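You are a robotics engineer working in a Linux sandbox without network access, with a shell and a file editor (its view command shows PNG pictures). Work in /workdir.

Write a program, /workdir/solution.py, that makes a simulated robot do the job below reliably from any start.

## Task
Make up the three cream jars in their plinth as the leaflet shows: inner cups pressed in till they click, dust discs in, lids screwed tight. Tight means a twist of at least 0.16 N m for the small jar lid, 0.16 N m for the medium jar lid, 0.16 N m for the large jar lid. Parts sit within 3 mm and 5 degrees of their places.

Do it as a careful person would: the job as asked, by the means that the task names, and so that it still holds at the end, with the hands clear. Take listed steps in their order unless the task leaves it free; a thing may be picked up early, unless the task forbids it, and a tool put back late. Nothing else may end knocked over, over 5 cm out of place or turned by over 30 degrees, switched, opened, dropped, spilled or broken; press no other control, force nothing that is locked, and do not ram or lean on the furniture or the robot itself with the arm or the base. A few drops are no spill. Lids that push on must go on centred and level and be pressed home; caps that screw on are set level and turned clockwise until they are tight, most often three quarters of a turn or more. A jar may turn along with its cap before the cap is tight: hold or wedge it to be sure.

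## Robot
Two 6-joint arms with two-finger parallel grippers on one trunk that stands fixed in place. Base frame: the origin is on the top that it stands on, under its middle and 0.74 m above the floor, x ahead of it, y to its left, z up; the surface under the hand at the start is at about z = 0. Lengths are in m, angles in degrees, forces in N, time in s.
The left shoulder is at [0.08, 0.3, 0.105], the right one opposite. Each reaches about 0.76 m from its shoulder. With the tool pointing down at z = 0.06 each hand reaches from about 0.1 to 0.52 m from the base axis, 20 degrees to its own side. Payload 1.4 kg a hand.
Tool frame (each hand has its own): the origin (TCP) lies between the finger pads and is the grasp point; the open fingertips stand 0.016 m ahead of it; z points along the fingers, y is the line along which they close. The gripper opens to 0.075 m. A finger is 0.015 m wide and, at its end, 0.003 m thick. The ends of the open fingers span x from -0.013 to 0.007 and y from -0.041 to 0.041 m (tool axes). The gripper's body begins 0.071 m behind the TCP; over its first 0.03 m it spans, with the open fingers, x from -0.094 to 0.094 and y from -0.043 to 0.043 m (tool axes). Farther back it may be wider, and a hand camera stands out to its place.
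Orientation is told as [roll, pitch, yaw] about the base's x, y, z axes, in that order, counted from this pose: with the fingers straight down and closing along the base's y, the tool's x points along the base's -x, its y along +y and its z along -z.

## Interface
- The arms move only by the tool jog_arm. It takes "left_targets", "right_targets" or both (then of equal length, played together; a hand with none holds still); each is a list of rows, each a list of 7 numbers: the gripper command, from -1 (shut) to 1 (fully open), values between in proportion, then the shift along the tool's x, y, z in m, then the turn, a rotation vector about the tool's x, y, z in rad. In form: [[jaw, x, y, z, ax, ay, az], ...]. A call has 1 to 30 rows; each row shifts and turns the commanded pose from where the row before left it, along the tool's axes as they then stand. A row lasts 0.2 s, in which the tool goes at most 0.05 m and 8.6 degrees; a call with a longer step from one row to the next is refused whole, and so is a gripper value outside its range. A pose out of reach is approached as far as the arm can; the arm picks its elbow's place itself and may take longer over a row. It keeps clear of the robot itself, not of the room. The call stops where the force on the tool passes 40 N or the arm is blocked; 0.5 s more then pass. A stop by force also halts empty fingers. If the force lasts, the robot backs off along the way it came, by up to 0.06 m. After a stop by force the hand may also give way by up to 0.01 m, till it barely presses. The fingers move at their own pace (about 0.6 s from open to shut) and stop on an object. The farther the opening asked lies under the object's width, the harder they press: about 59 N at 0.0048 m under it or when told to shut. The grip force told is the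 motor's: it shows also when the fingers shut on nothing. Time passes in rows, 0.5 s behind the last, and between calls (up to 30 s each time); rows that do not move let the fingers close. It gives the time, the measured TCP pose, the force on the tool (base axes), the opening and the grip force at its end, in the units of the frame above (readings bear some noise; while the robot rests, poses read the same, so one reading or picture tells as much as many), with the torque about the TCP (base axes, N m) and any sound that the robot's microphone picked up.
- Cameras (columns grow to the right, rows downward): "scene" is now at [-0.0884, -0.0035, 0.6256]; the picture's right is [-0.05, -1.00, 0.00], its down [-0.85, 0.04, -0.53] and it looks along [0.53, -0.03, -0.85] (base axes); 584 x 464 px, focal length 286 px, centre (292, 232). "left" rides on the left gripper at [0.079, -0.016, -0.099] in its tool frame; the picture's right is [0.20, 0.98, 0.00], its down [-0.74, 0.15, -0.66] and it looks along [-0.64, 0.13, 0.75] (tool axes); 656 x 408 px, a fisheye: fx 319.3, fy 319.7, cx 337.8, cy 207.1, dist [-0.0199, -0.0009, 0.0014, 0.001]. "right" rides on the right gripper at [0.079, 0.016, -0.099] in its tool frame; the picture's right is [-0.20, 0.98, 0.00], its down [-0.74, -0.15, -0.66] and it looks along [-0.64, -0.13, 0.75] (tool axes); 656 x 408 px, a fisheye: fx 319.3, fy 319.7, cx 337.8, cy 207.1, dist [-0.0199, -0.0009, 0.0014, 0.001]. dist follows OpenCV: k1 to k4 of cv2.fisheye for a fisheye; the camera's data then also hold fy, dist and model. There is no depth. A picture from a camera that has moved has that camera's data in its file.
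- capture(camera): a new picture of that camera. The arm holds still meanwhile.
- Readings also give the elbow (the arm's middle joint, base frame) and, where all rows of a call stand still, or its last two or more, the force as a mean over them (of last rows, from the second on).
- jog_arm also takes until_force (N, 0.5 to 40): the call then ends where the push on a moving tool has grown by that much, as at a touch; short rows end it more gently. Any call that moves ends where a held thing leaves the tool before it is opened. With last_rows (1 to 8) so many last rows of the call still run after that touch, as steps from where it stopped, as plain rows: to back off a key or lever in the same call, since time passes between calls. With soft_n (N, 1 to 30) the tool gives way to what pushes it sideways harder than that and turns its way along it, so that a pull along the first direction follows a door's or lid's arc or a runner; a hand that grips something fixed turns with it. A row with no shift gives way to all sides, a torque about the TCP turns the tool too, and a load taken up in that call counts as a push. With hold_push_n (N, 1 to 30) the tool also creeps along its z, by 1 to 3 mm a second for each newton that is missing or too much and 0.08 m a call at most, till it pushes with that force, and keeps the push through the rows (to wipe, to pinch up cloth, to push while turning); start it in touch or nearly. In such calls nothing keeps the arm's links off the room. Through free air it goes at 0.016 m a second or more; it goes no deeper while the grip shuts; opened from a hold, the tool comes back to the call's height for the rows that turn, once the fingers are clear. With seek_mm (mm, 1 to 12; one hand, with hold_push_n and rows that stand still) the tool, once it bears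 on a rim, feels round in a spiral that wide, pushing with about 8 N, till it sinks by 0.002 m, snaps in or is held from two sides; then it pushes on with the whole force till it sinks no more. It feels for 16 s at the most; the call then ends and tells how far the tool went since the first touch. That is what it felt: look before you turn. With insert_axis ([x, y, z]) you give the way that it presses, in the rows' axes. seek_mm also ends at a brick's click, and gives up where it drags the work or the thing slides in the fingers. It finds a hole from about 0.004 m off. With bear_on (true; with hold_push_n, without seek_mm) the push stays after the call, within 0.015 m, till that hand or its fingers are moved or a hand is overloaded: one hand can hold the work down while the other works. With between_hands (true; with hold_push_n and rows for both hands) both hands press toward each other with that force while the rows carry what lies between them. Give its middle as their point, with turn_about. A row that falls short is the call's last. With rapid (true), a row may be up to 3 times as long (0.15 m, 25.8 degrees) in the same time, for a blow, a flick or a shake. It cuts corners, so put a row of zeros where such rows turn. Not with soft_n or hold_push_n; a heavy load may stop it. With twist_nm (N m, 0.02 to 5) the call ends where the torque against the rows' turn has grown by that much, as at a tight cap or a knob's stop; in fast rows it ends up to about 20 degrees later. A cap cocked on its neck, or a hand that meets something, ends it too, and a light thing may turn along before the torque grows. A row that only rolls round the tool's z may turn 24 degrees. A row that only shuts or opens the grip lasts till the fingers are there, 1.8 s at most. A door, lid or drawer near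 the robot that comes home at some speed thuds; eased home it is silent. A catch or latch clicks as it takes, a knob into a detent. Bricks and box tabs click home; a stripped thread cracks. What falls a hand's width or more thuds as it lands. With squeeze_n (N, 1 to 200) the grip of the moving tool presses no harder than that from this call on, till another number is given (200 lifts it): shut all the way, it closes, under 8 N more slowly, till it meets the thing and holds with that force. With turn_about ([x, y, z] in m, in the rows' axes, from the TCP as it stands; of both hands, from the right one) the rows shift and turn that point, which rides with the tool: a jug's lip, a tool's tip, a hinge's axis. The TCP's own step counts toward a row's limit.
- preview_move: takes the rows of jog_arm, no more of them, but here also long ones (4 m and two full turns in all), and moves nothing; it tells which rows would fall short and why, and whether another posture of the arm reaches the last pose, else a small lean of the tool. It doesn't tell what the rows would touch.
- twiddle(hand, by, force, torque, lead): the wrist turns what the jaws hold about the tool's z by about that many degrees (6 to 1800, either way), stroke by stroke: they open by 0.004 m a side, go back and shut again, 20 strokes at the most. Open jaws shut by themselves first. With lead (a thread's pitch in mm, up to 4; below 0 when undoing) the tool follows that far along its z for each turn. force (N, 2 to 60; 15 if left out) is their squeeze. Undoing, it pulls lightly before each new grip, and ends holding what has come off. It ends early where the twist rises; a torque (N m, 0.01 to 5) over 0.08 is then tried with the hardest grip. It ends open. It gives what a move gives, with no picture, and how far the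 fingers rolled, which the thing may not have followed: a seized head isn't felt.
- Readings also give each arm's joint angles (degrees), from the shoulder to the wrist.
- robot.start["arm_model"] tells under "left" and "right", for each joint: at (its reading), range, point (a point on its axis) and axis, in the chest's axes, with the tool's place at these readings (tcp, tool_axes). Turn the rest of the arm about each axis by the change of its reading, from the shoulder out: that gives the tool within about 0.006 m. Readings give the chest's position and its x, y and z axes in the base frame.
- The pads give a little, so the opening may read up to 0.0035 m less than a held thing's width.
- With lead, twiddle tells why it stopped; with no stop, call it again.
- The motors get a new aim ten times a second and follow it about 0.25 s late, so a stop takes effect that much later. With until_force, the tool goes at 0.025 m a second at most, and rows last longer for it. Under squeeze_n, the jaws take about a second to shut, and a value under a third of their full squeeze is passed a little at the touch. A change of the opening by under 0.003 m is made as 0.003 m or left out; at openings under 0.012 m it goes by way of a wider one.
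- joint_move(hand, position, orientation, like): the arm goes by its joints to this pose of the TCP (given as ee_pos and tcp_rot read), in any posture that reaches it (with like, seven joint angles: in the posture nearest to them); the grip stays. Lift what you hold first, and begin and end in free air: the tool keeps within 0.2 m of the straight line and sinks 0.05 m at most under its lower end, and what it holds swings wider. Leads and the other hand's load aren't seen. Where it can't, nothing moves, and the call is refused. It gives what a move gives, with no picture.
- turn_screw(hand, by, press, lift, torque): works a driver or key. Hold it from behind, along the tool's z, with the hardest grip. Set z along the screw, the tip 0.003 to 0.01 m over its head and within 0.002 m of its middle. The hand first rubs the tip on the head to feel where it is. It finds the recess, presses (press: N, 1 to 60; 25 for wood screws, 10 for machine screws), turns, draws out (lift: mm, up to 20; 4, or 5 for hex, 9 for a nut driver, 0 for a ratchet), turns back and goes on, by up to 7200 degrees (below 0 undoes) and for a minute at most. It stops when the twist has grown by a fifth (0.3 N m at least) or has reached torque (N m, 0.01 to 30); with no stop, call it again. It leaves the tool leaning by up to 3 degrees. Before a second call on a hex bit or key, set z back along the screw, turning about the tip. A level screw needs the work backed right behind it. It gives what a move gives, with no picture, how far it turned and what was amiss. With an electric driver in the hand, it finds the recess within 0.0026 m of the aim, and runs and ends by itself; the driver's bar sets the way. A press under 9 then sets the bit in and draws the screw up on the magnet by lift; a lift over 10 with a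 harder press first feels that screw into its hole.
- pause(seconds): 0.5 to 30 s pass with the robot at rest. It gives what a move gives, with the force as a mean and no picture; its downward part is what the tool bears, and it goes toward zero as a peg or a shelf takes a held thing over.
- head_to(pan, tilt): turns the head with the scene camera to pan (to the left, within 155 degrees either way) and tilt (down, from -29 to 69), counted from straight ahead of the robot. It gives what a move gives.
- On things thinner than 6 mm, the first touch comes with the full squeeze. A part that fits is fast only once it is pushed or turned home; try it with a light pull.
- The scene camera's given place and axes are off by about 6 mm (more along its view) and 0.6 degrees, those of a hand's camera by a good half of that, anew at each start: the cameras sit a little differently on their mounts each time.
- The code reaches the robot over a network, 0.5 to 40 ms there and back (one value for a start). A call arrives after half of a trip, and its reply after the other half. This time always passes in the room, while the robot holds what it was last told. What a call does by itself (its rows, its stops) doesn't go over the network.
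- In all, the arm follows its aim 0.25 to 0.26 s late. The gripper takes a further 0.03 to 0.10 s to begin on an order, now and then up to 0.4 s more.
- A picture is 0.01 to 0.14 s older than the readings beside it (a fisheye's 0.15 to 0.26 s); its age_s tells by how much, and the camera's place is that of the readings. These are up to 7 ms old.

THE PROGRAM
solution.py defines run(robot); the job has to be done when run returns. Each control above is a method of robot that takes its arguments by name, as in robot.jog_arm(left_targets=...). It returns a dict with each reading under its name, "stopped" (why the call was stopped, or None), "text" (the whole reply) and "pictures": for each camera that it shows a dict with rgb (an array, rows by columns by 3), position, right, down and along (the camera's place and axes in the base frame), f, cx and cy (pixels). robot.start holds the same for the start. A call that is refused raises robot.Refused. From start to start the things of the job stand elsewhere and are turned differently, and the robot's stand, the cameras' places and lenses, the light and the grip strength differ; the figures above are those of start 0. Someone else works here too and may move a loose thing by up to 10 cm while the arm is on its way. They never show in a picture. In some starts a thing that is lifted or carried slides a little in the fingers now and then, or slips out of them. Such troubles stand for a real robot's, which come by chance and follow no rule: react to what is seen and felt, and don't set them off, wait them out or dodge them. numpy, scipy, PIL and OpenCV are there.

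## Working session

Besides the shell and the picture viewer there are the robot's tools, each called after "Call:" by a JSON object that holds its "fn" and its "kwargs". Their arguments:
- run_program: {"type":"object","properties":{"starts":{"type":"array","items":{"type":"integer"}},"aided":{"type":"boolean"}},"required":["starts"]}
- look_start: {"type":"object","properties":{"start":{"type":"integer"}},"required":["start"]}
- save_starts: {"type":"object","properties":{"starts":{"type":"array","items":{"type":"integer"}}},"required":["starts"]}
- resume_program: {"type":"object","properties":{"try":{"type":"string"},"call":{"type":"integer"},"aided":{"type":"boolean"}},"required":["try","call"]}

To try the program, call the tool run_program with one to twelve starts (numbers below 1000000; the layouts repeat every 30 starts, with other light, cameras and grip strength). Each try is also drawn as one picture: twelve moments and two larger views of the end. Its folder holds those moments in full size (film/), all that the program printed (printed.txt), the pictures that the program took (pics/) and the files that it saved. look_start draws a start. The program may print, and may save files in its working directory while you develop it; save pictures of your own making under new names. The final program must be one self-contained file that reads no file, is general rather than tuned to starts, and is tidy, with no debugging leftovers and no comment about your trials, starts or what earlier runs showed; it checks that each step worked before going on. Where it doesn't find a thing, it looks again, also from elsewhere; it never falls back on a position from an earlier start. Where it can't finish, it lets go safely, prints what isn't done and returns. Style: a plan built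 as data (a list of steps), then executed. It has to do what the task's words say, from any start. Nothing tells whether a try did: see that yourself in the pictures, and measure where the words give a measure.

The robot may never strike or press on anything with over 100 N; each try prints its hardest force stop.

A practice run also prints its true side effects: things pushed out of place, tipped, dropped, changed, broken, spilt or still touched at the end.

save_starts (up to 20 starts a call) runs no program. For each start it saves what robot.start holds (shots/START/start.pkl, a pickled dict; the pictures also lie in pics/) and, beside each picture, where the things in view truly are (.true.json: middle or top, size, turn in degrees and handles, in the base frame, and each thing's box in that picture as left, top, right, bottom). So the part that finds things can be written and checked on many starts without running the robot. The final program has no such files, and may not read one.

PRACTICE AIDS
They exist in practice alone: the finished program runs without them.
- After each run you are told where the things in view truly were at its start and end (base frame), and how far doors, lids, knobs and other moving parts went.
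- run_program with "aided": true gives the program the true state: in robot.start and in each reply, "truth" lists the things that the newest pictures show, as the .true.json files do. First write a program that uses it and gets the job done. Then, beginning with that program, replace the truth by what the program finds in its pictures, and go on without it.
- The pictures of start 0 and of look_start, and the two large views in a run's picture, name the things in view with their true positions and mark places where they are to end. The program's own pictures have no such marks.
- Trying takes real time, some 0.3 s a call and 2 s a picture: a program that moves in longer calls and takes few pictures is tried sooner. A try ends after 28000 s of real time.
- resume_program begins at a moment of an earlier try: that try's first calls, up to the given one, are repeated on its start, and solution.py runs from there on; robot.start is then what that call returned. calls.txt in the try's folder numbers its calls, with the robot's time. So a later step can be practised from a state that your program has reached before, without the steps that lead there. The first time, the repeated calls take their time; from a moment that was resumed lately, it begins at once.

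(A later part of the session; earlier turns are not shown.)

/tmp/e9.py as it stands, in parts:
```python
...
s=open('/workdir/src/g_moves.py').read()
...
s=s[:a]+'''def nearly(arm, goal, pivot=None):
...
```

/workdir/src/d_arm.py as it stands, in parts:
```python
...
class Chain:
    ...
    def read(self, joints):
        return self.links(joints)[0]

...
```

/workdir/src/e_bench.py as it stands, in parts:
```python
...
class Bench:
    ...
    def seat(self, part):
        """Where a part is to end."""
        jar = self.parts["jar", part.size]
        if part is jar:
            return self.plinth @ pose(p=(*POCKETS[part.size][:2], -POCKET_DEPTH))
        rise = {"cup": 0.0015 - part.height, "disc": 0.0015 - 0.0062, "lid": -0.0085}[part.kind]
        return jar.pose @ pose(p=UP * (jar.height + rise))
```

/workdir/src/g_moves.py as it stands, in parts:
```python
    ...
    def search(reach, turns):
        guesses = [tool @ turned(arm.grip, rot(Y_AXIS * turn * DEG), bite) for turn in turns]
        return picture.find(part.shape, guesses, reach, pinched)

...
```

Call:
{"fn": "run_program", "kwargs": {"starts": [0,2,3,5,6,7,19,22,10,12,24,28], "aided": true}}

```text
start 0: the program ran to its end; ended at 1282 s after 1018 calls; force stops 0; side effects: none; picture: runs/021_start0/film.png
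truly, at the start (base frame, m): small outer jar middle [0.176, 0.179, 0.023], turned 132.0 degrees; small dust disc middle [0.277, -0.178, 0.016], turned -53.0 degrees; medium outer jar middle [0.437, 0.176, 0.03], turned -159.0 degrees; medium dust disc middle [0.456, 0.05, 0.016], turned -158.0 degrees; large outer jar middle [0.272, 0.302, 0.031], turned -157.0 degrees; large dust disc middle [0.45, -0.161, 0.016], turned -65.0 degrees; small inner cup middle [0.454, 0.246, 0.025], turned 109.0 degrees; small jar lid middle [0.195, -0.305, 0.018], turned -171.0 degrees; medium inner cup middle [0.17, -0.059, 0.02], turned -12.0 degrees; medium jar lid middle [0.335, -0.281, 0.021], turned -90.0 degrees; large inner cup middle [0.195, -0.127, 0.027], turned 0.0 degrees; large jar lid middle [0.43, -0.348, 0.019], turned 0.0 degrees; teal t-shirt middle [0.447, 0.518, 0.044], its own corners (two of the hem, then the upper outer ends) [[0.353, 0.509, 0.004], [0.457, 0.537, 0.002], [0.366, 0.389, 0.012], [0.378, 0.577, 0.001]], the middle of its top edge [0.557, 0.485, 0.004], 12% lying open; jar plinth middle [0.343, -0.005, 0.02], turned -90.0 degrees; kit board middle [0.345, -0.005, 0.004], turned -90.0 degrees; cream jar leaflet middle [0.612, 0.005, 0.133], turned -90.0 degrees
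truly, at the end (base frame, m): small outer jar middle [0.348, 0.079, 0.041], turned -91.0 degrees; medium outer jar middle [0.348, 0.003, 0.044], turned 89.0 degrees; large outer jar middle [0.348, -0.081, 0.045], turned 89.0 degrees; large dust disc middle [0.348, -0.081, 0.072], turned 31.0 degrees; small jar lid middle [0.348, 0.079, 0.064], turned 157.0 degrees; medium jar lid middle [0.348, 0.003, 0.069], turned -120.0 degrees; large inner cup middle [0.348, -0.081, 0.049], turned 12.0 degrees; large jar lid middle [0.348, -0.081, 0.072], turned -32.0 degrees; teal t-shirt middle [0.447, 0.518, 0.044], its own corners (two of the hem, then the upper outer ends) [[0.353, 0.509, 0.004], [0.457, 0.537, 0.002], [0.366, 0.389, 0.012], [0.378, 0.577, 0.001]], the middle of its top edge [0.557, 0.485, 0.004], 12% lying open
All three jars are made up.
calls 1018 time 1282 real 1659

start 2: the program ran to its end; ended at 1335 s after 963 calls; force stops 0; side effects: none; picture: runs/021_start2/film.png
truly, at the start (base frame, m): small outer jar middle [0.253, 0.264, 0.027], turned -1.0 degrees; small dust disc middle [0.143, -0.015, 0.008], turned 36.0 degrees; medium outer jar middle [0.453, 0.136, 0.03], turned -178.0 degrees; medium dust disc middle [0.449, -0.109, 0.016], turned 62.0 degrees; large outer jar middle [0.372, 0.316, 0.031], turned -61.0 degrees; large dust disc middle [0.361, -0.209, 0.016], turned -79.0 degrees; small inner cup middle [0.265, 0.12, 0.025], turned 69.0 degrees; small jar lid middle [0.196, -0.239, 0.018], turned 101.0 degrees; medium inner cup middle [0.251, -0.067, 0.028], turned 113.0 degrees; medium jar lid middle [0.521, -0.367, 0.013], turned -100.0 degrees; large inner cup middle [0.231, -0.139, 0.029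], turned 103.0 degrees; large jar lid middle [0.387, -0.419, 0.013], turned 90.0 degrees; teal t-shirt middle [0.447, 0.518, 0.044], its own corners (two of the hem, then the upper outer ends) [[0.353, 0.509, 0.004], [0.457, 0.537, 0.002], [0.366, 0.389, 0.012], [0.378, 0.577, 0.001]], the middle of its top edge [0.557, 0.485, 0.004], 12% lying open; jar plinth middle [0.343, -0.005, 0.02], turned -90.0 degrees; kit board middle [0.345, -0.005, 0.004], turned -90.0 degrees; cream jar leaflet middle [0.603, -0.034, 0.133], turned -89.0 degrees
truly, at the end (base frame, m): small outer jar middle [0.347, 0.08, 0.041], turned 0.0 degrees; small dust disc middle [0.347, 0.08, 0.064], turned 141.0 degrees; medium outer jar middle [0.348, 0.003, 0.044], turned -90.0 degrees; medium dust disc middle [0.349, 0.003, 0.069], turned 109.0 degrees; large outer jar middle [0.348, -0.08, 0.045], turned -90.0 degrees; small inner cup middle [0.347, 0.08, 0.045], turned 79.0 degrees; small jar lid middle [0.195, -0.239, 0.018], turned 101.0 degrees; medium jar lid middle [0.348, 0.003, 0.069], turned -138.0 degrees; large jar lid middle [0.348, -0.08, 0.072], turned 70.0 degrees; teal t-shirt middle [0.447, 0.518, 0.044], its own corners (two of the hem, then the upper outer ends) [[0.353, 0.509, 0.004], [0.457, 0.537, 0.002], [0.366, 0.389, 0.012], [0.378, 0.577, 0.001]], the middle of its top edge [0.557, 0.485, 0.004], 12% lying open
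put on the small jar lid: it is nowhere to be seen
put on the small jar lid: it is nowhere to be seen
put on the small jar lid: it is nowhere to be seen
put on the small jar lid: it is nowhere to be seen
put on the small jar lid: it is nowhere to be seen
put on the small jar lid: it is nowhere to be seen
put on the large jar lid: it slipped out of the fingers
Not done: put on the small jar lid; screw the small jar lid tight
calls 963 time 1335 real 1553

start 3: the program ran to its end; ended at 1302 s after 1092 calls; force stops 0; side effects: none; picture: runs/021_start3/film.png
truly, at the start (base frame, m): small outer jar middle [0.242, 0.212, 0.027], turned 124.0 degrees; small dust disc middle [0.156, -0.323, 0.008], turned 35.0 degrees; medium outer jar middle [0.44, 0.096, 0.03], turned 148.0 degrees; medium dust disc middle [0.455, -0.229, 0.016], turned -156.0 degrees; large outer jar middle [0.275, 0.1, 0.031], turned 86.0 degrees; large dust disc middle [0.434, -0.31, 0.016], turned -169.0 degrees; small inner cup middle [0.259, 0.006, 0.025], turned 34.0 degrees; small jar lid middle [0.26, -0.429, 0.021], turned 73.0 degrees; medium inner cup middle [0.23, -0.173, 0.028], turned 37.0 degrees; medium jar lid middle [0.507, -0.403, 0.017], turned -69.0 degrees; large inner cup middle [0.149, -0.089, 0.021], turned 88.0 degrees; large jar lid middle [0.376, -0.431, 0.021], turned 30.0 degrees; teal t-shirt middle [0.447, 0.418, 0.044], its own corners (two of the hem, then the upper outer ends) [[0.353, 0.409, 0.004], [0.457, 0.437, 0.002], [0.366, 0.289, 0.012], [0.378, 0.477, 0.001]], the middle of its top edge [0.557, 0.385, 0.004], 12% lying open; jar plinth middle [0.343, -0.105, 0.02], turned -90.0 degrees; kit board middle [0.345, -0.105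, 0.004], turned -90.0 degrees; cream jar leaflet middle [0.612, -0.103, 0.133], turned -90.0 degrees
truly, at the end (base frame, m): small outer jar middle [0.348, -0.021, 0.041], turned 89.0 degrees; small dust disc middle [0.348, -0.021, 0.064], turned 24.0 degrees; medium outer jar middle [0.348, -0.097, 0.044], turned -1.0 degrees; medium dust disc middle [0.348, -0.097, 0.069], turned -155.0 degrees; large outer jar middle [0.348, -0.181, 0.045], turned -1.0 degrees; large dust disc middle [0.348, -0.181, 0.072], turned -162.0 degrees; small inner cup middle [0.348, -0.021, 0.045], turned -46.0 degrees; small jar lid middle [0.348, -0.021, 0.064], turned 83.0 degrees; medium inner cup middle [0.348, -0.097, 0.047], turned 39.0 degrees; medium jar lid middle [0.348, -0.097, 0.069], turned -112.0 degrees; large jar lid middle [0.348, -0.181, 0.072], turned 99.0 degrees; teal t-shirt middle [0.447, 0.418, 0.044], its own corners (two of the hem, then the upper outer ends) [[0.353, 0.409, 0.004], [0.457, 0.437, 0.002], [0.366, 0.289, 0.012], [0.378, 0.477, 0.001]], the middle of its top edge [0.557, 0.385, 0.004], 12% lying open; jar plinth middle [0.343, -0.105, 0.02], turned -90.0 degrees; kit board middle [0.345, -0.105, 0.004], turned -90.0 degrees
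put in the small dust disc: no hand can get at it
put on the large jar lid: it has slid askew in the fingers
All three jars are made up.
calls 1092 time 1302 real 1753

start 5: the program ran to its end; ended at 1336 s after 1054 calls; force stops 0; side effects: none; picture: runs/021_start5/film.png
truly, at the start (base frame, m): small outer jar middle [0.227, 0.223, 0.027], turned 21.0 degrees; small dust disc middle [0.145, 0.004, 0.008], turned -157.0 degrees; medium outer jar middle [0.438, -0.021, 0.03], turned 0.0 degrees; medium dust disc middle [0.343, -0.157, 0.016], turned -174.0 degrees; large outer jar middle [0.334, 0.314, 0.031], turned 139.0 degrees; large dust disc middle [0.428, -0.13, 0.016], turned -112.0 degrees; small inner cup middle [0.221, 0.127, 0.025], turned -76.0 degrees; small jar lid middle [0.213, -0.283, 0.019], turned 148.0 degrees; medium inner cup middle [0.185, -0.134, 0.023], turned -114.0 degrees; medium jar lid middle [0.462, -0.322, 0.013], turned -58.0 degrees; large inner cup middle [0.254, -0.058, 0.029], turned 26.0 degrees; large jar lid middle [0.388, -0.232, 0.021], turned 28.0 degrees; jar plinth middle [0.343, 0.045, 0.02], turned -90.0 degrees; kit board middle [0.345, 0.045, 0.004], turned -90.0 degrees; teal t-shirt middle [0.447, 0.568, 0.044], its own corners (two of the hem, then the upper outer ends) [[0.353, 0.559, 0.004], [0.457, 0.587, 0.002], [0.366, 0.439, 0.012], [0.378, 0.627, 0.001]], the middle of its top edge [0.557, 0.535, 0.004], 12% lying open; cream jar leaflet middle [0.62, 0.068, 0.133], turned -91.0 degrees
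truly, at the end (base frame, m): small outer jar middle [0.348, 0.129, 0.041], turned 0.0 degrees; medium outer jar middle [0.348, 0.053, 0.044], turned -1.0 degrees; large outer jar middle [0.348, -0.031, 0.045], turned 90.0 degrees; large dust disc middle [0.348, -0.031, 0.072], turned -171.0 degrees; small jar lid middle [0.348, 0.129, 0.064], turned 176.0 degrees; medium jar lid middle [0.348, 0.053, 0.069], turned -63.0 degrees; large inner cup middle [0.348, -0.031, 0.049], turned 93.0 degrees; large jar lid middle [0.348, -0.031, 0.072], turned -21.0 degrees; teal t-shirt middle [0.447, 0.568, 0.044], its own corners (two of the hem, then the upper outer ends) [[0.353, 0.559, 0.004], [0.457, 0.587, 0.002], [0.366, 0.439, 0.012], [0.378, 0.627, 0.001]], the middle of its top edge [0.557, 0.535, 0.004], 12% lying open
All three jars are made up.
calls 1054 time 1336 real 1667

start 6: the program ran to its end; ended at 1195 s after 926 calls; force stops 0; side effects: none; picture: runs/021_start6/film.png
truly, at the start (base frame, m): small outer jar middle [0.089, 0.1, 0.019], turned -51.0 degrees; small dust disc middle [0.131, -0.128, 0.008], turned -102.0 degrees; medium outer jar middle [0.461, 0.052, 0.03], turned -98.0 degrees; medium dust disc middle [0.44, -0.057, 0.016], turned 9.0 degrees; large outer jar middle [0.377, 0.177, 0.031], turned -18.0 degrees; large dust disc middle [0.4, -0.225, 0.016], turned 173.0 degrees; small inner cup middle [0.249, 0.031, 0.025], turned -90.0 degrees; small jar lid middle [0.251, -0.399, 0.018], turned 94.0 degrees; medium inner cup middle [0.12, -0.038, 0.02], turned 127.0 degrees; medium jar lid middle [0.32, -0.413, 0.017], turned -116.0 degrees; large inner cup middle [0.192, -0.224, 0.026], turned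 128.0 degrees; large jar lid middle [0.419, -0.405, 0.018], turned -73.0 degrees; teal t-shirt middle [0.447, 0.468, 0.044], its own corners (two of the hem, then the upper outer ends) [[0.353, 0.459, 0.004], [0.457, 0.487, 0.002], [0.366, 0.339, 0.012], [0.378, 0.527, 0.001]], the middle of its top edge [0.557, 0.435, 0.004], 12% lying open; jar plinth middle [0.343, -0.055, 0.02], turned -90.0 degrees; kit board middle [0.345, -0.055, 0.004], turned -90.0 degrees; cream jar leaflet middle [0.612, -0.051, 0.133], turned -90.0 degrees
truly, at the end (base frame, m): small outer jar middle [0.348, 0.029, 0.041], turned -1.0 degrees; medium outer jar middle [0.348, -0.047, 0.044], turned 180.0 degrees; medium dust disc middle [0.348, -0.048, 0.069], turned 41.0 degrees; large outer jar middle [0.348, -0.131, 0.045], turned -91.0 degrees; small inner cup middle [0.348, 0.029, 0.045], turned 159.0 degrees; small jar lid middle [0.348, 0.029, 0.064], turned 93.0 degrees; medium inner cup middle [0.348, -0.047, 0.047], turned 119.0 degrees; medium jar lid middle [0.348, -0.047, 0.069], turned -124.0 degrees; large jar lid middle [0.348, -0.131, 0.072], turned -84.0 degrees; teal t-shirt middle [0.447, 0.468, 0.044], its own corners (two of the hem, then the upper outer ends) [[0.353, 0.459, 0.004], [0.457, 0.487, 0.002], [0.366, 0.339, 0.012], [0.378, 0.527, 0.001]], the middle of its top edge [0.557, 0.435, 0.004], 12% lying open
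put in the large outer jar: the fingers did not shut on it
All three jars are made up.
calls 926 time 1195 real 1579

start 7: the program ran to its end; ended at 1319 s after 1092 calls; force stops 0; side effects: none; picture: runs/021_start7/film.png
truly, at the start (base frame, m): small outer jar middle [0.258, 0.301, 0.027], turned 4.0 degrees; small dust disc middle [0.094, -0.155, 0.008], turned 112.0 degrees; medium outer jar middle [0.435, 0.18, 0.03], turned 25.0 degrees; medium dust disc middle [0.331, -0.143, 0.016], turned 0.0 degrees; large outer jar middle [0.25, 0.435, 0.023], turned 39.0 degrees; large dust disc middle [0.471, -0.04, 0.016], turned -177.0 degrees; small inner cup middle [0.222, 0.149, 0.025], turned -70.0 degrees; small jar lid middle [0.23, -0.214, 0.021], turned -14.0 degrees; medium inner cup middle [0.238, 0.013, 0.028], turned 85.0 degrees; medium jar lid middle [0.444, -0.248, 0.021], turned 117.0 degrees; large inner cup middle [0.112, -0.05, 0.021], turned 87.0 degrees; large jar lid middle [0.354, -0.311, 0.017], turned -16.0 degrees; jar plinth middle [0.343, 0.045, 0.02], turned -90.0 degrees; kit board middle [0.345, 0.045, 0.004], turned -90.0 degrees; teal t-shirt middle [0.447, 0.568, 0.044], its own corners (two of the hem, then the upper outer ends) [[0.353, 0.559, 0.004], [0.457, 0.587, 0.002], [0.366, 0.439, 0.012], [0.378, 0.627, 0.001]], the middle of its top edge [0.557, 0.535, 0.004], 12% lying open; cream jar leaflet middle [0.608, 0.045, 0.133], turned -90.0 degrees
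truly, at the end (base frame, m): small outer jar middle [0.348, 0.129, 0.041], turned -1.0 degrees; medium outer jar middle [0.348, 0.053, 0.044], turned 0.0 degrees; large outer jar middle [0.348, -0.031, 0.045], turned -91.0 degrees; large dust disc middle [0.348, -0.031, 0.072], turned -131.0 degrees; small jar lid middle [0.348, 0.129, 0.064], turned -2.0 degrees; medium jar lid middle [0.348, 0.053, 0.069], turned 117.0 degrees; large inner cup middle [0.348, -0.031, 0.049], turned 167.0 degrees; large jar lid middle [0.348, -0.031, 0.072], turned -19.0 degrees; teal t-shirt middle [0.447, 0.568, 0.044], its own corners (two of the hem, then the upper outer ends) [[0.353, 0.559, 0.004], [0.457, 0.587, 0.002], [0.366, 0.439, 0.012], [0.378, 0.627, 0.001]], the middle of its top edge [0.557, 0.535, 0.004], 12% lying open
All three jars are made up.
calls 1092 time 1319 real 1715

start 19: the program ran to its end; ended at 1241 s after 1070 calls; force stops 0; side effects: none; picture: runs/021_start19/film.png
truly, at the start (base frame, m): small outer jar middle [0.219, 0.366, 0.027], turned -33.0 degrees; small dust disc middle [0.267, 0.02, 0.016], turned -97.0 degrees; medium outer jar middle [0.444, 0.341, 0.03], turned -157.0 degrees; medium dust disc middle [0.439, 0.046, 0.016], turned -129.0 degrees; large outer jar middle [0.31, 0.419, 0.031], turned -120.0 degrees; large dust disc middle [0.333, -0.03, 0.016], turned -99.0 degrees; small inner cup middle [0.166, 0.218, 0.014], turned -92.0 degrees; small jar lid middle [0.295, -0.116, 0.021], turned 60.0 degrees; medium inner cup middle [0.249, 0.155, 0.028], turned -90.0 degrees; medium jar lid middle [0.35, -0.201, 0.018], turned -41.0 degrees; large inner cup middle [0.178, 0.108, 0.021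], turned -5.0 degrees; large jar lid middle [0.456, -0.199, 0.019], turned 77.0 degrees; jar plinth middle [0.343, 0.145, 0.02], turned -90.0 degrees; kit board middle [0.345, 0.145, 0.004], turned -90.0 degrees; cream jar leaflet middle [0.615, 0.119, 0.133], turned -92.0 degrees; teal t-shirt middle [0.447, 0.668, 0.044], its own corners (two of the hem, then the upper outer ends) [[0.353, 0.659, 0.004], [0.457, 0.687, 0.002], [0.366, 0.539, 0.012], [0.378, 0.727, 0.001]], the middle of its top edge [0.557, 0.635, 0.004], 12% lying open
truly, at the end (base frame, m): small outer jar middle [0.348, 0.229, 0.041], turned -90.0 degrees; medium outer jar middle [0.348, 0.153, 0.044], turned 179.0 degrees; large outer jar middle [0.348, 0.07, 0.045], turned 180.0 degrees; small jar lid middle [0.348, 0.229, 0.064], turned -56.0 degrees; medium jar lid middle [0.348, 0.153, 0.069], turned -73.0 degrees; large jar lid middle [0.348, 0.07, 0.072], turned 98.0 degrees; teal t-shirt middle [0.447, 0.668, 0.044], its own corners (two of the hem, then the upper outer ends) [[0.353, 0.659, 0.004], [0.457, 0.687, 0.002], [0.366, 0.539, 0.012], [0.378, 0.727, 0.001]], the middle of its top edge [0.557, 0.635, 0.004], 12% lying open; jar plinth middle [0.343, 0.145, 0.02], turned -90.0 degrees; kit board middle [0.345, 0.145, 0.004], turned -90.0 degrees
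All three jars are made up.
calls 1070 time 1242 real 1654

start 22: the program ran to its end; ended at 1336 s after 1058 calls; force stops 0; side effects: none; picture: runs/021_start22/film.png
truly, at the start (base frame, m): small outer jar middle [0.218, 0.109, 0.027], turned -155.0 degrees; small dust disc middle [0.097, -0.062, 0.008], turned 167.0 degrees; medium outer jar middle [0.45, 0.151, 0.03], turned -12.0 degrees; medium dust disc middle [0.385, -0.229, 0.016], turned -86.0 degrees; large outer jar middle [0.267, 0.225, 0.031], turned -176.0 degrees; large dust disc middle [0.445, -0.066, 0.016], turned -12.0 degrees; small inner cup middle [0.392, 0.273, 0.025], turned 89.0 degrees; small jar lid middle [0.308, -0.325, 0.021], turned -108.0 degrees; medium inner cup middle [0.162, -0.029, 0.018], turned -95.0 degrees; medium jar lid middle [0.499, -0.344, 0.018], turned -174.0 degrees; large inner cup middle [0.258, -0.181, 0.029], turned -14.0 degrees; large jar lid middle [0.336, -0.436, 0.013], turned 26.0 degrees; teal t-shirt middle [0.447, 0.468, 0.044], its own corners (two of the hem, then the upper outer ends) [[0.353, 0.459, 0.004], [0.457, 0.487, 0.002], [0.366, 0.339, 0.012], [0.378, 0.527, 0.001]], the middle of its top edge [0.557, 0.435, 0.004], 12% lying open; jar plinth middle [0.343, -0.055, 0.02], turned -90.0 degrees; kit board middle [0.345, -0.055, 0.004], turned -90.0 degrees; cream jar leaflet middle [0.601, -0.086, 0.133], turned -89.0 degrees
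truly, at the end (base frame, m): small outer jar middle [0.348, 0.029, 0.041], turned -90.0 degrees; medium outer jar middle [0.348, -0.047, 0.044], turned 89.0 degrees; large outer jar middle [0.348, -0.13, 0.045], turned 90.0 degrees; large dust disc middle [0.348, -0.13, 0.072], turned 31.0 degrees; small jar lid middle [0.348, 0.029, 0.064], turned -138.0 degrees; medium jar lid middle [0.348, -0.047, 0.069], turned 177.0 degrees; large inner cup middle [0.348, -0.13, 0.049], turned -15.0 degrees; large jar lid middle [0.348, -0.13, 0.072], turned -5.0 degrees; teal t-shirt middle [0.447, 0.468, 0.044], its own corners (two of the hem, then the upper outer ends) [[0.353, 0.459, 0.004], [0.457, 0.487, 0.002], [0.366, 0.339, 0.012], [0.378, 0.527, 0.001]], the middle of its top edge [0.557, 0.435, 0.004], 12% lying open
All three jars are made up.
calls 1058 time 1336 real 1690

start 10: the program ran to its end; ended at 1172 s after 915 calls; force stops 0; side effects: none; picture: runs/021_start10/film.png
truly, at the start (base frame, m): small outer jar middle [0.201, 0.147, 0.027], turned 1.0 degrees; small dust disc middle [0.102, -0.118, 0.008], turned -89.0 degrees; medium outer jar middle [0.374, 0.206, 0.03], turned 47.0 degrees; medium dust disc middle [0.277, -0.224, 0.016], turned 165.0 degrees; large outer jar middle [0.255, 0.389, 0.023], turned 114.0 degrees; large dust disc middle [0.404, -0.169, 0.016], turned -69.0 degrees; small inner cup middle [0.199, 0.081, 0.025], turned -90.0 degrees; small jar lid middle [0.172, -0.309, 0.021], turned -161.0 degrees; medium inner cup middle [0.184, 0.019, 0.028], turned -26.0 degrees; medium jar lid middle [0.276, -0.329, 0.021], turned -77.0 degrees; large inner cup middle [-0.017, -0.121, 0.021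], turned 23.0 degrees; large jar lid middle [0.419, -0.315, 0.021], turned 79.0 degrees; teal t-shirt middle [0.397, 0.518, 0.044], its own corners (two of the hem, then the upper outer ends) [[0.303, 0.509, 0.004], [0.407, 0.537, 0.002], [0.316, 0.389, 0.012], [0.328, 0.577, 0.001]], the middle of its top edge [0.507, 0.485, 0.004], 12% lying open; jar plinth middle [0.293, -0.005, 0.02], turned -90.0 degrees; cream jar leaflet middle [0.555, 0.005, 0.133], turned -89.0 degrees; kit board middle [0.295, -0.005, 0.004], turned -90.0 degrees
truly, at the end (base frame, m): small outer jar middle [0.298, 0.079, 0.041], turned 89.0 degrees; medium outer jar middle [0.298, 0.003, 0.044], turned -1.0 degrees; medium dust disc middle [0.298, 0.003, 0.069], turned -93.0 degrees; large outer jar middle [0.298, -0.081, 0.045], turned 179.0 degrees; large dust disc middle [0.298, -0.081, 0.072], turned -141.0 degrees; small jar lid middle [0.298, 0.079, 0.064], turned -161.0 degrees; medium inner cup middle [0.298, 0.003, 0.047], turned -6.0 degrees; medium jar lid middle [0.298, 0.003, 0.069], turned -108.0 degrees; large inner cup middle [0.298, -0.081, 0.049], turned 52.0 degrees; large jar lid middle [0.298, -0.081, 0.072], turned 38.0 degrees; teal t-shirt middle [0.397, 0.518, 0.044], its own corners (two of the hem, then the upper outer ends) [[0.303, 0.509, 0.004], [0.407, 0.537, 0.002], [0.316, 0.389, 0.012], [0.328, 0.577, 0.001]], the middle of its top edge [0.507, 0.485, 0.004], 12% lying open
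All three jars are made up.
calls 915 time 1172 real 1601

start 12: the program ran to its end; ended at 1296 s after 1045 calls; force stops 0; side effects: none; picture: runs/021_start12/film.png
truly, at the start (base frame, m): small outer jar middle [0.247, 0.223, 0.027], turned -52.0 degrees; small dust disc middle [0.14, -0.138, 0.008], turned 107.0 degrees; medium outer jar middle [0.434, 0.071, 0.03], turned 74.0 degrees; medium dust disc middle [0.433, -0.038, 0.016], turned 109.0 degrees; large outer jar middle [0.238, 0.361, 0.031], turned -30.0 degrees; large dust disc middle [0.413, -0.157, 0.016], turned -37.0 degrees; small inner cup middle [0.448, 0.288, 0.025], turned -101.0 degrees; small jar lid middle [0.281, -0.212, 0.021], turned -5.0 degrees; medium inner cup middle [0.176, -0.048, 0.02], turned 23.0 degrees; medium jar lid middle [0.522, -0.281, 0.013], turned 59.0 degrees; large inner cup middle [0.155, 0.075, 0.021], turned -91.0 degrees; large jar lid middle [0.398, -0.353, 0.013], turned 45.0 degrees; jar plinth middle [0.343, 0.045, 0.02], turned -90.0 degrees; kit board middle [0.345, 0.045, 0.004], turned -90.0 degrees; teal t-shirt middle [0.447, 0.568, 0.044], its own corners (two of the hem, then the upper outer ends) [[0.353, 0.559, 0.004], [0.457, 0.587, 0.002], [0.366, 0.439, 0.012], [0.378, 0.627, 0.001]], the middle of its top edge [0.557, 0.535, 0.004], 12% lying open; cream jar leaflet middle [0.608, 0.075, 0.133], turned -89.0 degrees
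truly, at the end (base frame, m): small outer jar middle [0.348, 0.129, 0.041], turned -1.0 degrees; medium outer jar middle [0.348, 0.053, 0.044], turned 90.0 degrees; large outer jar middle [0.348, -0.031, 0.045], turned 180.0 degrees; large dust disc middle [0.348, -0.031, 0.072], turned -31.0 degrees; small jar lid middle [0.348, 0.129, 0.064], turned -22.0 degrees; medium jar lid middle [0.348, 0.053, 0.069], turned 39.0 degrees; large inner cup middle [0.348, -0.031, 0.049], turned 112.0 degrees; large jar lid middle [0.348, -0.031, 0.072], turned 23.0 degrees; teal t-shirt middle [0.447, 0.568, 0.044], its own corners (two of the hem, then the upper outer ends) [[0.353, 0.559, 0.004], [0.457, 0.587, 0.002], [0.366, 0.439, 0.012], [0.378, 0.627, 0.001]], the middle of its top edge [0.557, 0.535, 0.004], 12% lying open
All three jars are made up.
calls 1045 time 1296 real 1675

start 24: the program ran to its end; ended at 1440 s after 970 calls; force stops 0; side effects: none; picture: runs/021_start24/film.png
truly, at the start (base frame, m): small outer jar middle [0.076, 0.098, 0.019], turned 117.0 degrees; small dust disc middle [0.097, -0.169, 0.008], turned -29.0 degrees; medium outer jar middle [0.311, 0.135, 0.03], turned -35.0 degrees; medium dust disc middle [0.281, -0.243, 0.016], turned 0.0 degrees; large outer jar middle [0.262, 0.226, 0.031], turned -159.0 degrees; large dust disc middle [0.407, 0.095, 0.016], turned -36.0 degrees; small inner cup middle [0.18, 0.02, 0.025], turned -83.0 degrees; small jar lid middle [0.177, -0.345, 0.021], turned 140.0 degrees; medium inner cup middle [0.09, -0.013, 0.02], turned -112.0 degrees; medium jar lid middle [0.362, -0.349, 0.021], turned -46.0 degrees; large inner cup middle [0.179, -0.247, 0.029],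 turned 76.0 degrees; large jar lid middle [0.48, -0.347, 0.013], turned -78.0 degrees; teal t-shirt middle [0.397, 0.468, 0.044], its own corners (two of the hem, then the upper outer ends) [[0.303, 0.459, 0.004], [0.407, 0.487, 0.002], [0.316, 0.339, 0.012], [0.328, 0.527, 0.001]], the middle of its top edge [0.507, 0.435, 0.004], 12% lying open; jar plinth middle [0.293, -0.055, 0.02], turned -90.0 degrees; kit board middle [0.295, -0.055, 0.004], turned -90.0 degrees; cream jar leaflet middle [0.563, -0.036, 0.133], turned -90.0 degrees
truly, at the end (base frame, m): small outer jar middle [0.298, 0.029, 0.041], turned 90.0 degrees; small dust disc middle [0.097, -0.169, 0.008], turned -29.0 degrees; medium outer jar middle [0.298, -0.047, 0.044], turned -91.0 degrees; medium dust disc middle [0.298, -0.047, 0.069], turned 49.0 degrees; large outer jar middle [0.298, -0.131, 0.045], turned 179.0 degrees; small inner cup middle [0.298, 0.029, 0.045], turned -53.0 degrees; small jar lid middle [0.177, -0.345, 0.021], turned 140.0 degrees; medium inner cup middle [0.298, -0.047, 0.047], turned -149.0 degrees; medium jar lid middle [0.298, -0.047, 0.069], turned -78.0 degrees; large jar lid middle [0.298, -0.131, 0.072], turned -118.0 degrees; teal t-shirt middle [0.397, 0.468, 0.044], its own corners (two of the hem, then the upper outer ends) [[0.303, 0.459, 0.004], [0.407, 0.487, 0.002], [0.316, 0.339, 0.012], [0.328, 0.527, 0.001]], the middle of its top edge [0.507, 0.435, 0.004], 12% lying open
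put in the small outer jar: its place is out of reach
put in the small dust disc: no hand can get at it
put in the small dust disc: no hand can get at it
put in the small dust disc: no hand can get at it
put in the small dust disc: no hand can get at it
put in the small dust disc: no hand can get at it
put in the small dust disc: no hand can get at it
Not done: put in the small dust disc; put on the small jar lid; screw the small jar lid tight
calls 970 time 1440 real 1568

start 28: the program ran to its end; ended at 1632 s after 1071 calls; force stops 0; side effects: none; picture: runs/021_start28/film.png
truly, at the start (base frame, m): small outer jar middle [0.183, 0.25, 0.023], turned 129.0 degrees; small dust disc middle [0.255, -0.078, 0.016], turned -34.0 degrees; medium outer jar middle [0.408, 0.246, 0.03], turned 79.0 degrees; medium dust disc middle [0.465, -0.099, 0.016], turned -178.0 degrees; large outer jar middle [0.303, 0.294, 0.031], turned 165.0 degrees; large dust disc middle [0.461, -0.001, 0.016], turned 31.0 degrees; small inner cup middle [0.243, 0.151, 0.025], turned -59.0 degrees; small jar lid middle [0.261, -0.3, 0.018], turned -107.0 degrees; medium inner cup middle [0.147, -0.101, 0.02], turned 60.0 degrees; medium jar lid middle [0.526, -0.233, 0.013], turned -162.0 degrees; large inner cup middle [0.119, 0.036, 0.021], turned 75.0 degrees; large jar lid middle [0.4, -0.356, 0.013], turned -140.0 degrees; jar plinth middle [0.343, 0.045, 0.02], turned -90.0 degrees; kit board middle [0.345, 0.045, 0.004], turned -90.0 degrees; cream jar leaflet middle [0.615, 0.11, 0.133], turned -90.0 degrees; teal t-shirt middle [0.447, 0.568, 0.044], its own corners (two of the hem, then the upper outer ends) [[0.353, 0.559, 0.004], [0.457, 0.587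, 0.002], [0.366, 0.439, 0.012], [0.378, 0.627, 0.001]], the middle of its top edge [0.557, 0.535, 0.004], 12% lying open
truly, at the end (base frame, m): small outer jar middle [0.348, 0.129, 0.041], turned 89.0 degrees; medium outer jar middle [0.348, 0.053, 0.044], turned 89.0 degrees; large outer jar middle [0.349, -0.031, 0.045], turned 180.0 degrees; large dust disc middle [0.507, 0.016, 0.01], turned 144.0 degrees; small jar lid middle [0.348, 0.129, 0.064], turned -126.0 degrees; medium jar lid middle [0.348, 0.053, 0.069], turned 120.0 degrees; large inner cup middle [0.349, -0.031, 0.049], turned 108.0 degrees; large jar lid middle [0.4, -0.356, 0.013], turned -140.0 degrees; teal t-shirt middle [0.447, 0.568, 0.044], its own corners (two of the hem, then the upper outer ends) [[0.353, 0.559, 0.004], [0.457, 0.587, 0.002], [0.366, 0.439, 0.012], [0.378, 0.627, 0.001]], the middle of its top edge [0.557, 0.535, 0.004], 12% lying open
put in the large dust disc: it is nowhere to be seen
put in the large dust disc: it is nowhere to be seen
put in the large dust disc: it is nowhere to be seen
put in the large dust disc: it is nowhere to be seen
put in the large dust disc: no hand can get at it
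put in the large dust disc: no hand can get at it
Not done: put in the large dust disc; put on the large jar lid; screw the large jar lid tight
calls 1071 time 1632 real 1826
```

```bash
cd /workdir; awk '/STEP put on the small jar lid/,/FAILED/' runs/021_start2/log.txt | grep -v "   plinth" | cut -c1-190 | head -14; grep -n "slid" runs/021_start2/log.txt | cut -c1-120 | head -5; grep -o "small jar lid[^;]*" runs/021_start2/log.txt | head -3;  echo; awk '/STEP put in the small dust disc/,/FAILED/' runs/021_start24/log.txt | grep -v "   plinth" | cut -c1-260 | head -14; echo; awk '/STEP put in the large dust disc/,/FAILED/' runs/021_start28/log.txt | grep -v "   plinth" | grep -v "survey \[.*none \['ldisc'\]" | cut -c1-170 | head -24
```

```text
594 704 STEP put on the small jar lid
594 704   choose small jar lid [ 204.5 -238.3   16.6] t17 ['left'] ('right', 'pitch 0', 0.06)
598 714   survey [] none ['slid']
600 719  overview small jar lid None; medium jar lid [ 536.6 -370.5   13. ] t1; large jar lid [ 399.1 -422.6   13.1] t2
604 727   survey [] none ['slid']
608 740   survey [] none ['slid']
612 750   survey [] none ['slid']
615 755   survey [] none ['slid']
618 760   survey [] none ['slid']
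621 765   survey [] none ['slid']
625 778   survey [] none ['slid']
629 790   survey [] none ['slid']
632 795   survey [] none ['slid']
635 799   survey [] none ['slid']
206:438 540   survey ['ldisc', 'slid'] none []
275:598 714   survey [] none ['slid']
278:604 727   survey [] none ['slid']
280:608 740   survey [] none ['slid']
281:612 750   survey [] none ['slid']
small jar lid [ 205.2 -239.1   19.6] t19
small jar lid
small jar lid [ 204.5 -238.3   16.6] t17 ['left'] ('right', 'pitch 0', 0.06)

583 678 STEP put in the small dust disc
583 678   choose small dust disc [  89.5 -172.6    6.8] t0 ['left', 'right'] ('right', 'pitch 0', 0.020499999999999997)
586 684   survey ['sdisc'] none []
586 684   choose small dust disc [  88.6 -171.8    6.9] t1 ['left', 'right'] ('right', 'pitch 0', 0.020499999999999997)
587 684   DISALLOWED right [  88.6 -171.5   23.5] right hand would fall short: row 4, 5, 6 (row 4: the arm would meet the robot's body; short by 0.016 m and 1.0 degrees; no clear posture reaches the last pose from here)
587 684   choose small dust disc [  88.6 -171.8    6.9] t1 ['left', 'right'] ('right', 'pitch 0', 0.020499999999999997)
588 684   DISALLOWED right [  88.6 -171.5   23.5] right hand would fall short: row 3, 4, 5, 6 (row 3: the arm would meet the robot's body; short by 0.02 m and 30.0 degrees; no clear posture reaches the last pose from here)
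588 684   choose small dust disc [  88.6 -171.8    6.9] t1 ['left', 'right'] ('left', 'pitch 8', 0.020499999999999997)
588 684   choose small dust disc [  88.6 -171.8    6.9] t1 ['left', 'right'] ('left', 'pitch 8', 0.020499999999999997)
594 706   survey ['sdisc'] none []
594 706   choose small dust disc [  90.1 -173.1    6.8] t0 ['left', 'right'] ('left', 'pitch 8', 0.020499999999999997)
595 706   DISALLOWED left [  89.  -172.5   23.9] left hand would fall short: row 5, 6 (row 5: the arm would meet the robot's body; short by 0.024 m and 2.0 degrees; no clear posture reaches the last pose from here)
595 706   choose small dust disc [  90.1 -173.1    6.8] t0 ['left', 'right'] ('left', 'pitch 8', 0.020499999999999997)
596 706   DISALLOWED left [  90.8 -171.9   24. ] left hand would fall short: row 6 (row 6: the arm would meet the robot's body; short by 0.037 m and 33.0 degrees; no clear posture reaches the last pose from here)

425 511 STEP put in the large dust disc
425 511   choose large dust disc [451.4  -4.8  16.9] t2 ['right', 'left'] ('right', 'pitch 8', 0.020499999999999997)
429 524   survey ['mdisc', 'ldisc'] none []
429 524   choose large dust disc [453.8  -5.1  15.1] t0 ['right', 'left'] ('right', 'pitch 8', 0.020499999999999997)
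433 528   poise True large dust disc [456.5  -2.4  15.7] t0 s0.85/82  TRUE [461.  -1.  16.] t0 y31.0 [0.008, 0.024]
439 536   unsettled [-2.6 -2.1 -5.7] 1.3
445 544   shut r p[453.6  -3.7  33. ] q6 -5 room 11 F[1.32, 1.1, 2.59] M0.03 w2.4
449 547   grip True s0.48/24 [ 1.2 -0.2 24.9] [-7.7 -0.7] w2.4
457 553   grip False s0.17/9 [ 1.2 -0.2 24.9] [-7.7 -0.7] w2.4
457 553   survey [] none []
471 564    ! jog_arm  ['heard: thud'] {}
476 568   released r p[467.5   3.  151.3] q6 -5 room -16 F[-2.1, -1.4, -4.7] M0.04 w18.3
476 568   set down r p[467.5   3.  151.3] q6 -5 room -16 F[-2.1, -1.4, -4.7] M0.04 w18.3
476 568   choose large dust disc [474.5   8.8  16. ] t0 ['right', 'left'] ('right', 'pitch 16', 0.020499999999999997)
482 579  overview large dust disc [525.5 292.6  14.3] t144; small jar lid [ 515.5 -231.    15.9] t9; medium jar lid [ 393.  -351.8   16.5] t8; large jar lid None
482 579   choose large dust disc [525.5 292.6  14.3] t144 ['right', 'left'] None
485 587   survey [] none ['ldisc', 'llid']
487 593  overview large dust disc [481.1  35.1  15.7] t22; small jar lid [ 515.6 -230.9   16.1] t10; medium jar lid [ 392.9 -351.8   16.5] t8; large jar lid None
487 593   choose large dust disc [481.1  35.1  15.7] t22 ['right', 'left'] None
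490 602   survey ['mdisc'] none ['ldisc', 'llid']
492 608  overview large dust disc [482.6  35.1  14.5] t21; small jar lid [ 515.4 -231.    16.1] t9; medium jar lid [ 393.  -351.9   16.3] t8; large jar lid None
492 608   choose large dust disc [482.6  35.1  14.5] t21 ['right', 'left'] None
495 618   survey ['mdisc'] none ['ldisc', 'llid']
498 623   survey [] none ['ldisc', 'llid']
```

```bash
cd /workdir && cat > dev/stats.py <<'EOF'
"stats.py batch: figures from a batch's logs"
import sys,glob,re,collections,numpy as np
np.set_printoptions(precision=1,suppress=True,linewidth=200)
low=collections.defaultdict(list); seat=collections.defaultdict(list); other=collections.Counter(); push=[]
for f in sorted(glob.glob(f'/workdir/runs/{sys.argv[1]}_start*/log.txt')):
    L=open(f).read().split('\n'); n=0; step=''; last=None
    for l in L:
        if ' STEP ' in l: step=l.split('STEP ')[1]; n=0
        if m:=re.search(r'lower (True|False) (\w+)',l):
            n+=1
            if m[1]=='True': low[m[2]].append(n); n=0
        if m:=re.search(r'seated (\w+) (?:\[(.*?)\] h(\S+) t(\S+)|None None) s([\d.]+)',l):
            key=m[1]+('*' if step.startswith(('press','screw')) else '')
            seat[key].append([np.hypot(*map(float,m[2].split())),float(m[3]),float(m[4]),float(m[5])] if m[2] else None)
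        if m:=re.search(r'push (\d+)',l): last=int(m[1])
        if 'heard: snap' in l: push.append(re.search(r"hold_push_n': (\d+)",l)[1] if 'hold_push' in l else '-')
        for k in ('PLINTH MOVED','DISALLOWED','MADE ROOM','grip False','poise False','set down','unsettled','heard: thud','crack'):
            other[k]+=k in l
        if m:=re.search(r'(\w+) TROUBLE (.*)',l): other[m[1]+': '+m[2]]+=1
for k,v in low.items(): print('lower',k,dict(sorted(collections.Counter(v).items())))
for k,v in seat.items():
    a=np.array([x for x in v if x]); print('seat',k,'none',sum(x is None for x in v),'of',len(v),'| off,h,tilt min',a[:,:3].min(0),'mean',a[:,:3].mean(0),'max',a[:,:3].max(0),'support min %.2f'%a[:,3].min())
print('clicks',collections.Counter(push)); print({k:v for k,v in other.items() if v})
EOF
python3 dev/stats.py 021
```

```text
lower jar {1: 32, 2: 3, 5: 1}
lower cup {1: 36}
lower disc {1: 32, 2: 1, 4: 1}
lower lid {1: 25, 2: 7, 3: 1}
seat jar none 0 of 36 | off,h,tilt min [ 0.  -1.   0.1] mean [ 0.8 -0.   0.6] max [1.8 2.3 1.5] support min 0.70
seat cup none 0 of 36 | off,h,tilt min [0.1 0.3 0. ] mean [0.5 1.4 0.6] max [1.3 2.7 2.1] support min 0.81
seat cup* none 0 of 36 | off,h,tilt min [ 0.1 -0.6  0. ] mean [0.6 0.3 0.5] max [1.8 1.4 2.3] support min 0.79
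seat disc none 0 of 34 | off,h,tilt min [ 0.2 -0.3  0.1] mean [0.8 1.  1. ] max [2.2 2.9 2.2] support min 0.55
seat lid none 0 of 33 | off,h,tilt min [0.2 1.  0.1] mean [0.9 2.7 0.7] max [2.3 3.9 2.4] support min 0.50
seat lid* none 0 of 33 | off,h,tilt min [ 0.1 -0.5  0. ] mean [0.5 0.3 0.4] max [1.4 1.1 1.2] support min 0.66
clicks Counter({'24': 23, '28': 13})
{'PLINTH MOVED': 2, 'DISALLOWED': 63, 'grip False': 5, 'poise False': 8, 'set down': 43, 'unsettled': 47, 'heard: thud': 1, 'lose: it slipped out of the fingers': 1, 'take: it slipped out of the fingers': 1, 'make_room: no hand can get at it': 9, 'line_up: it has slid askew in the fingers': 1, 'take: the fingers did not shut on it': 1}
```

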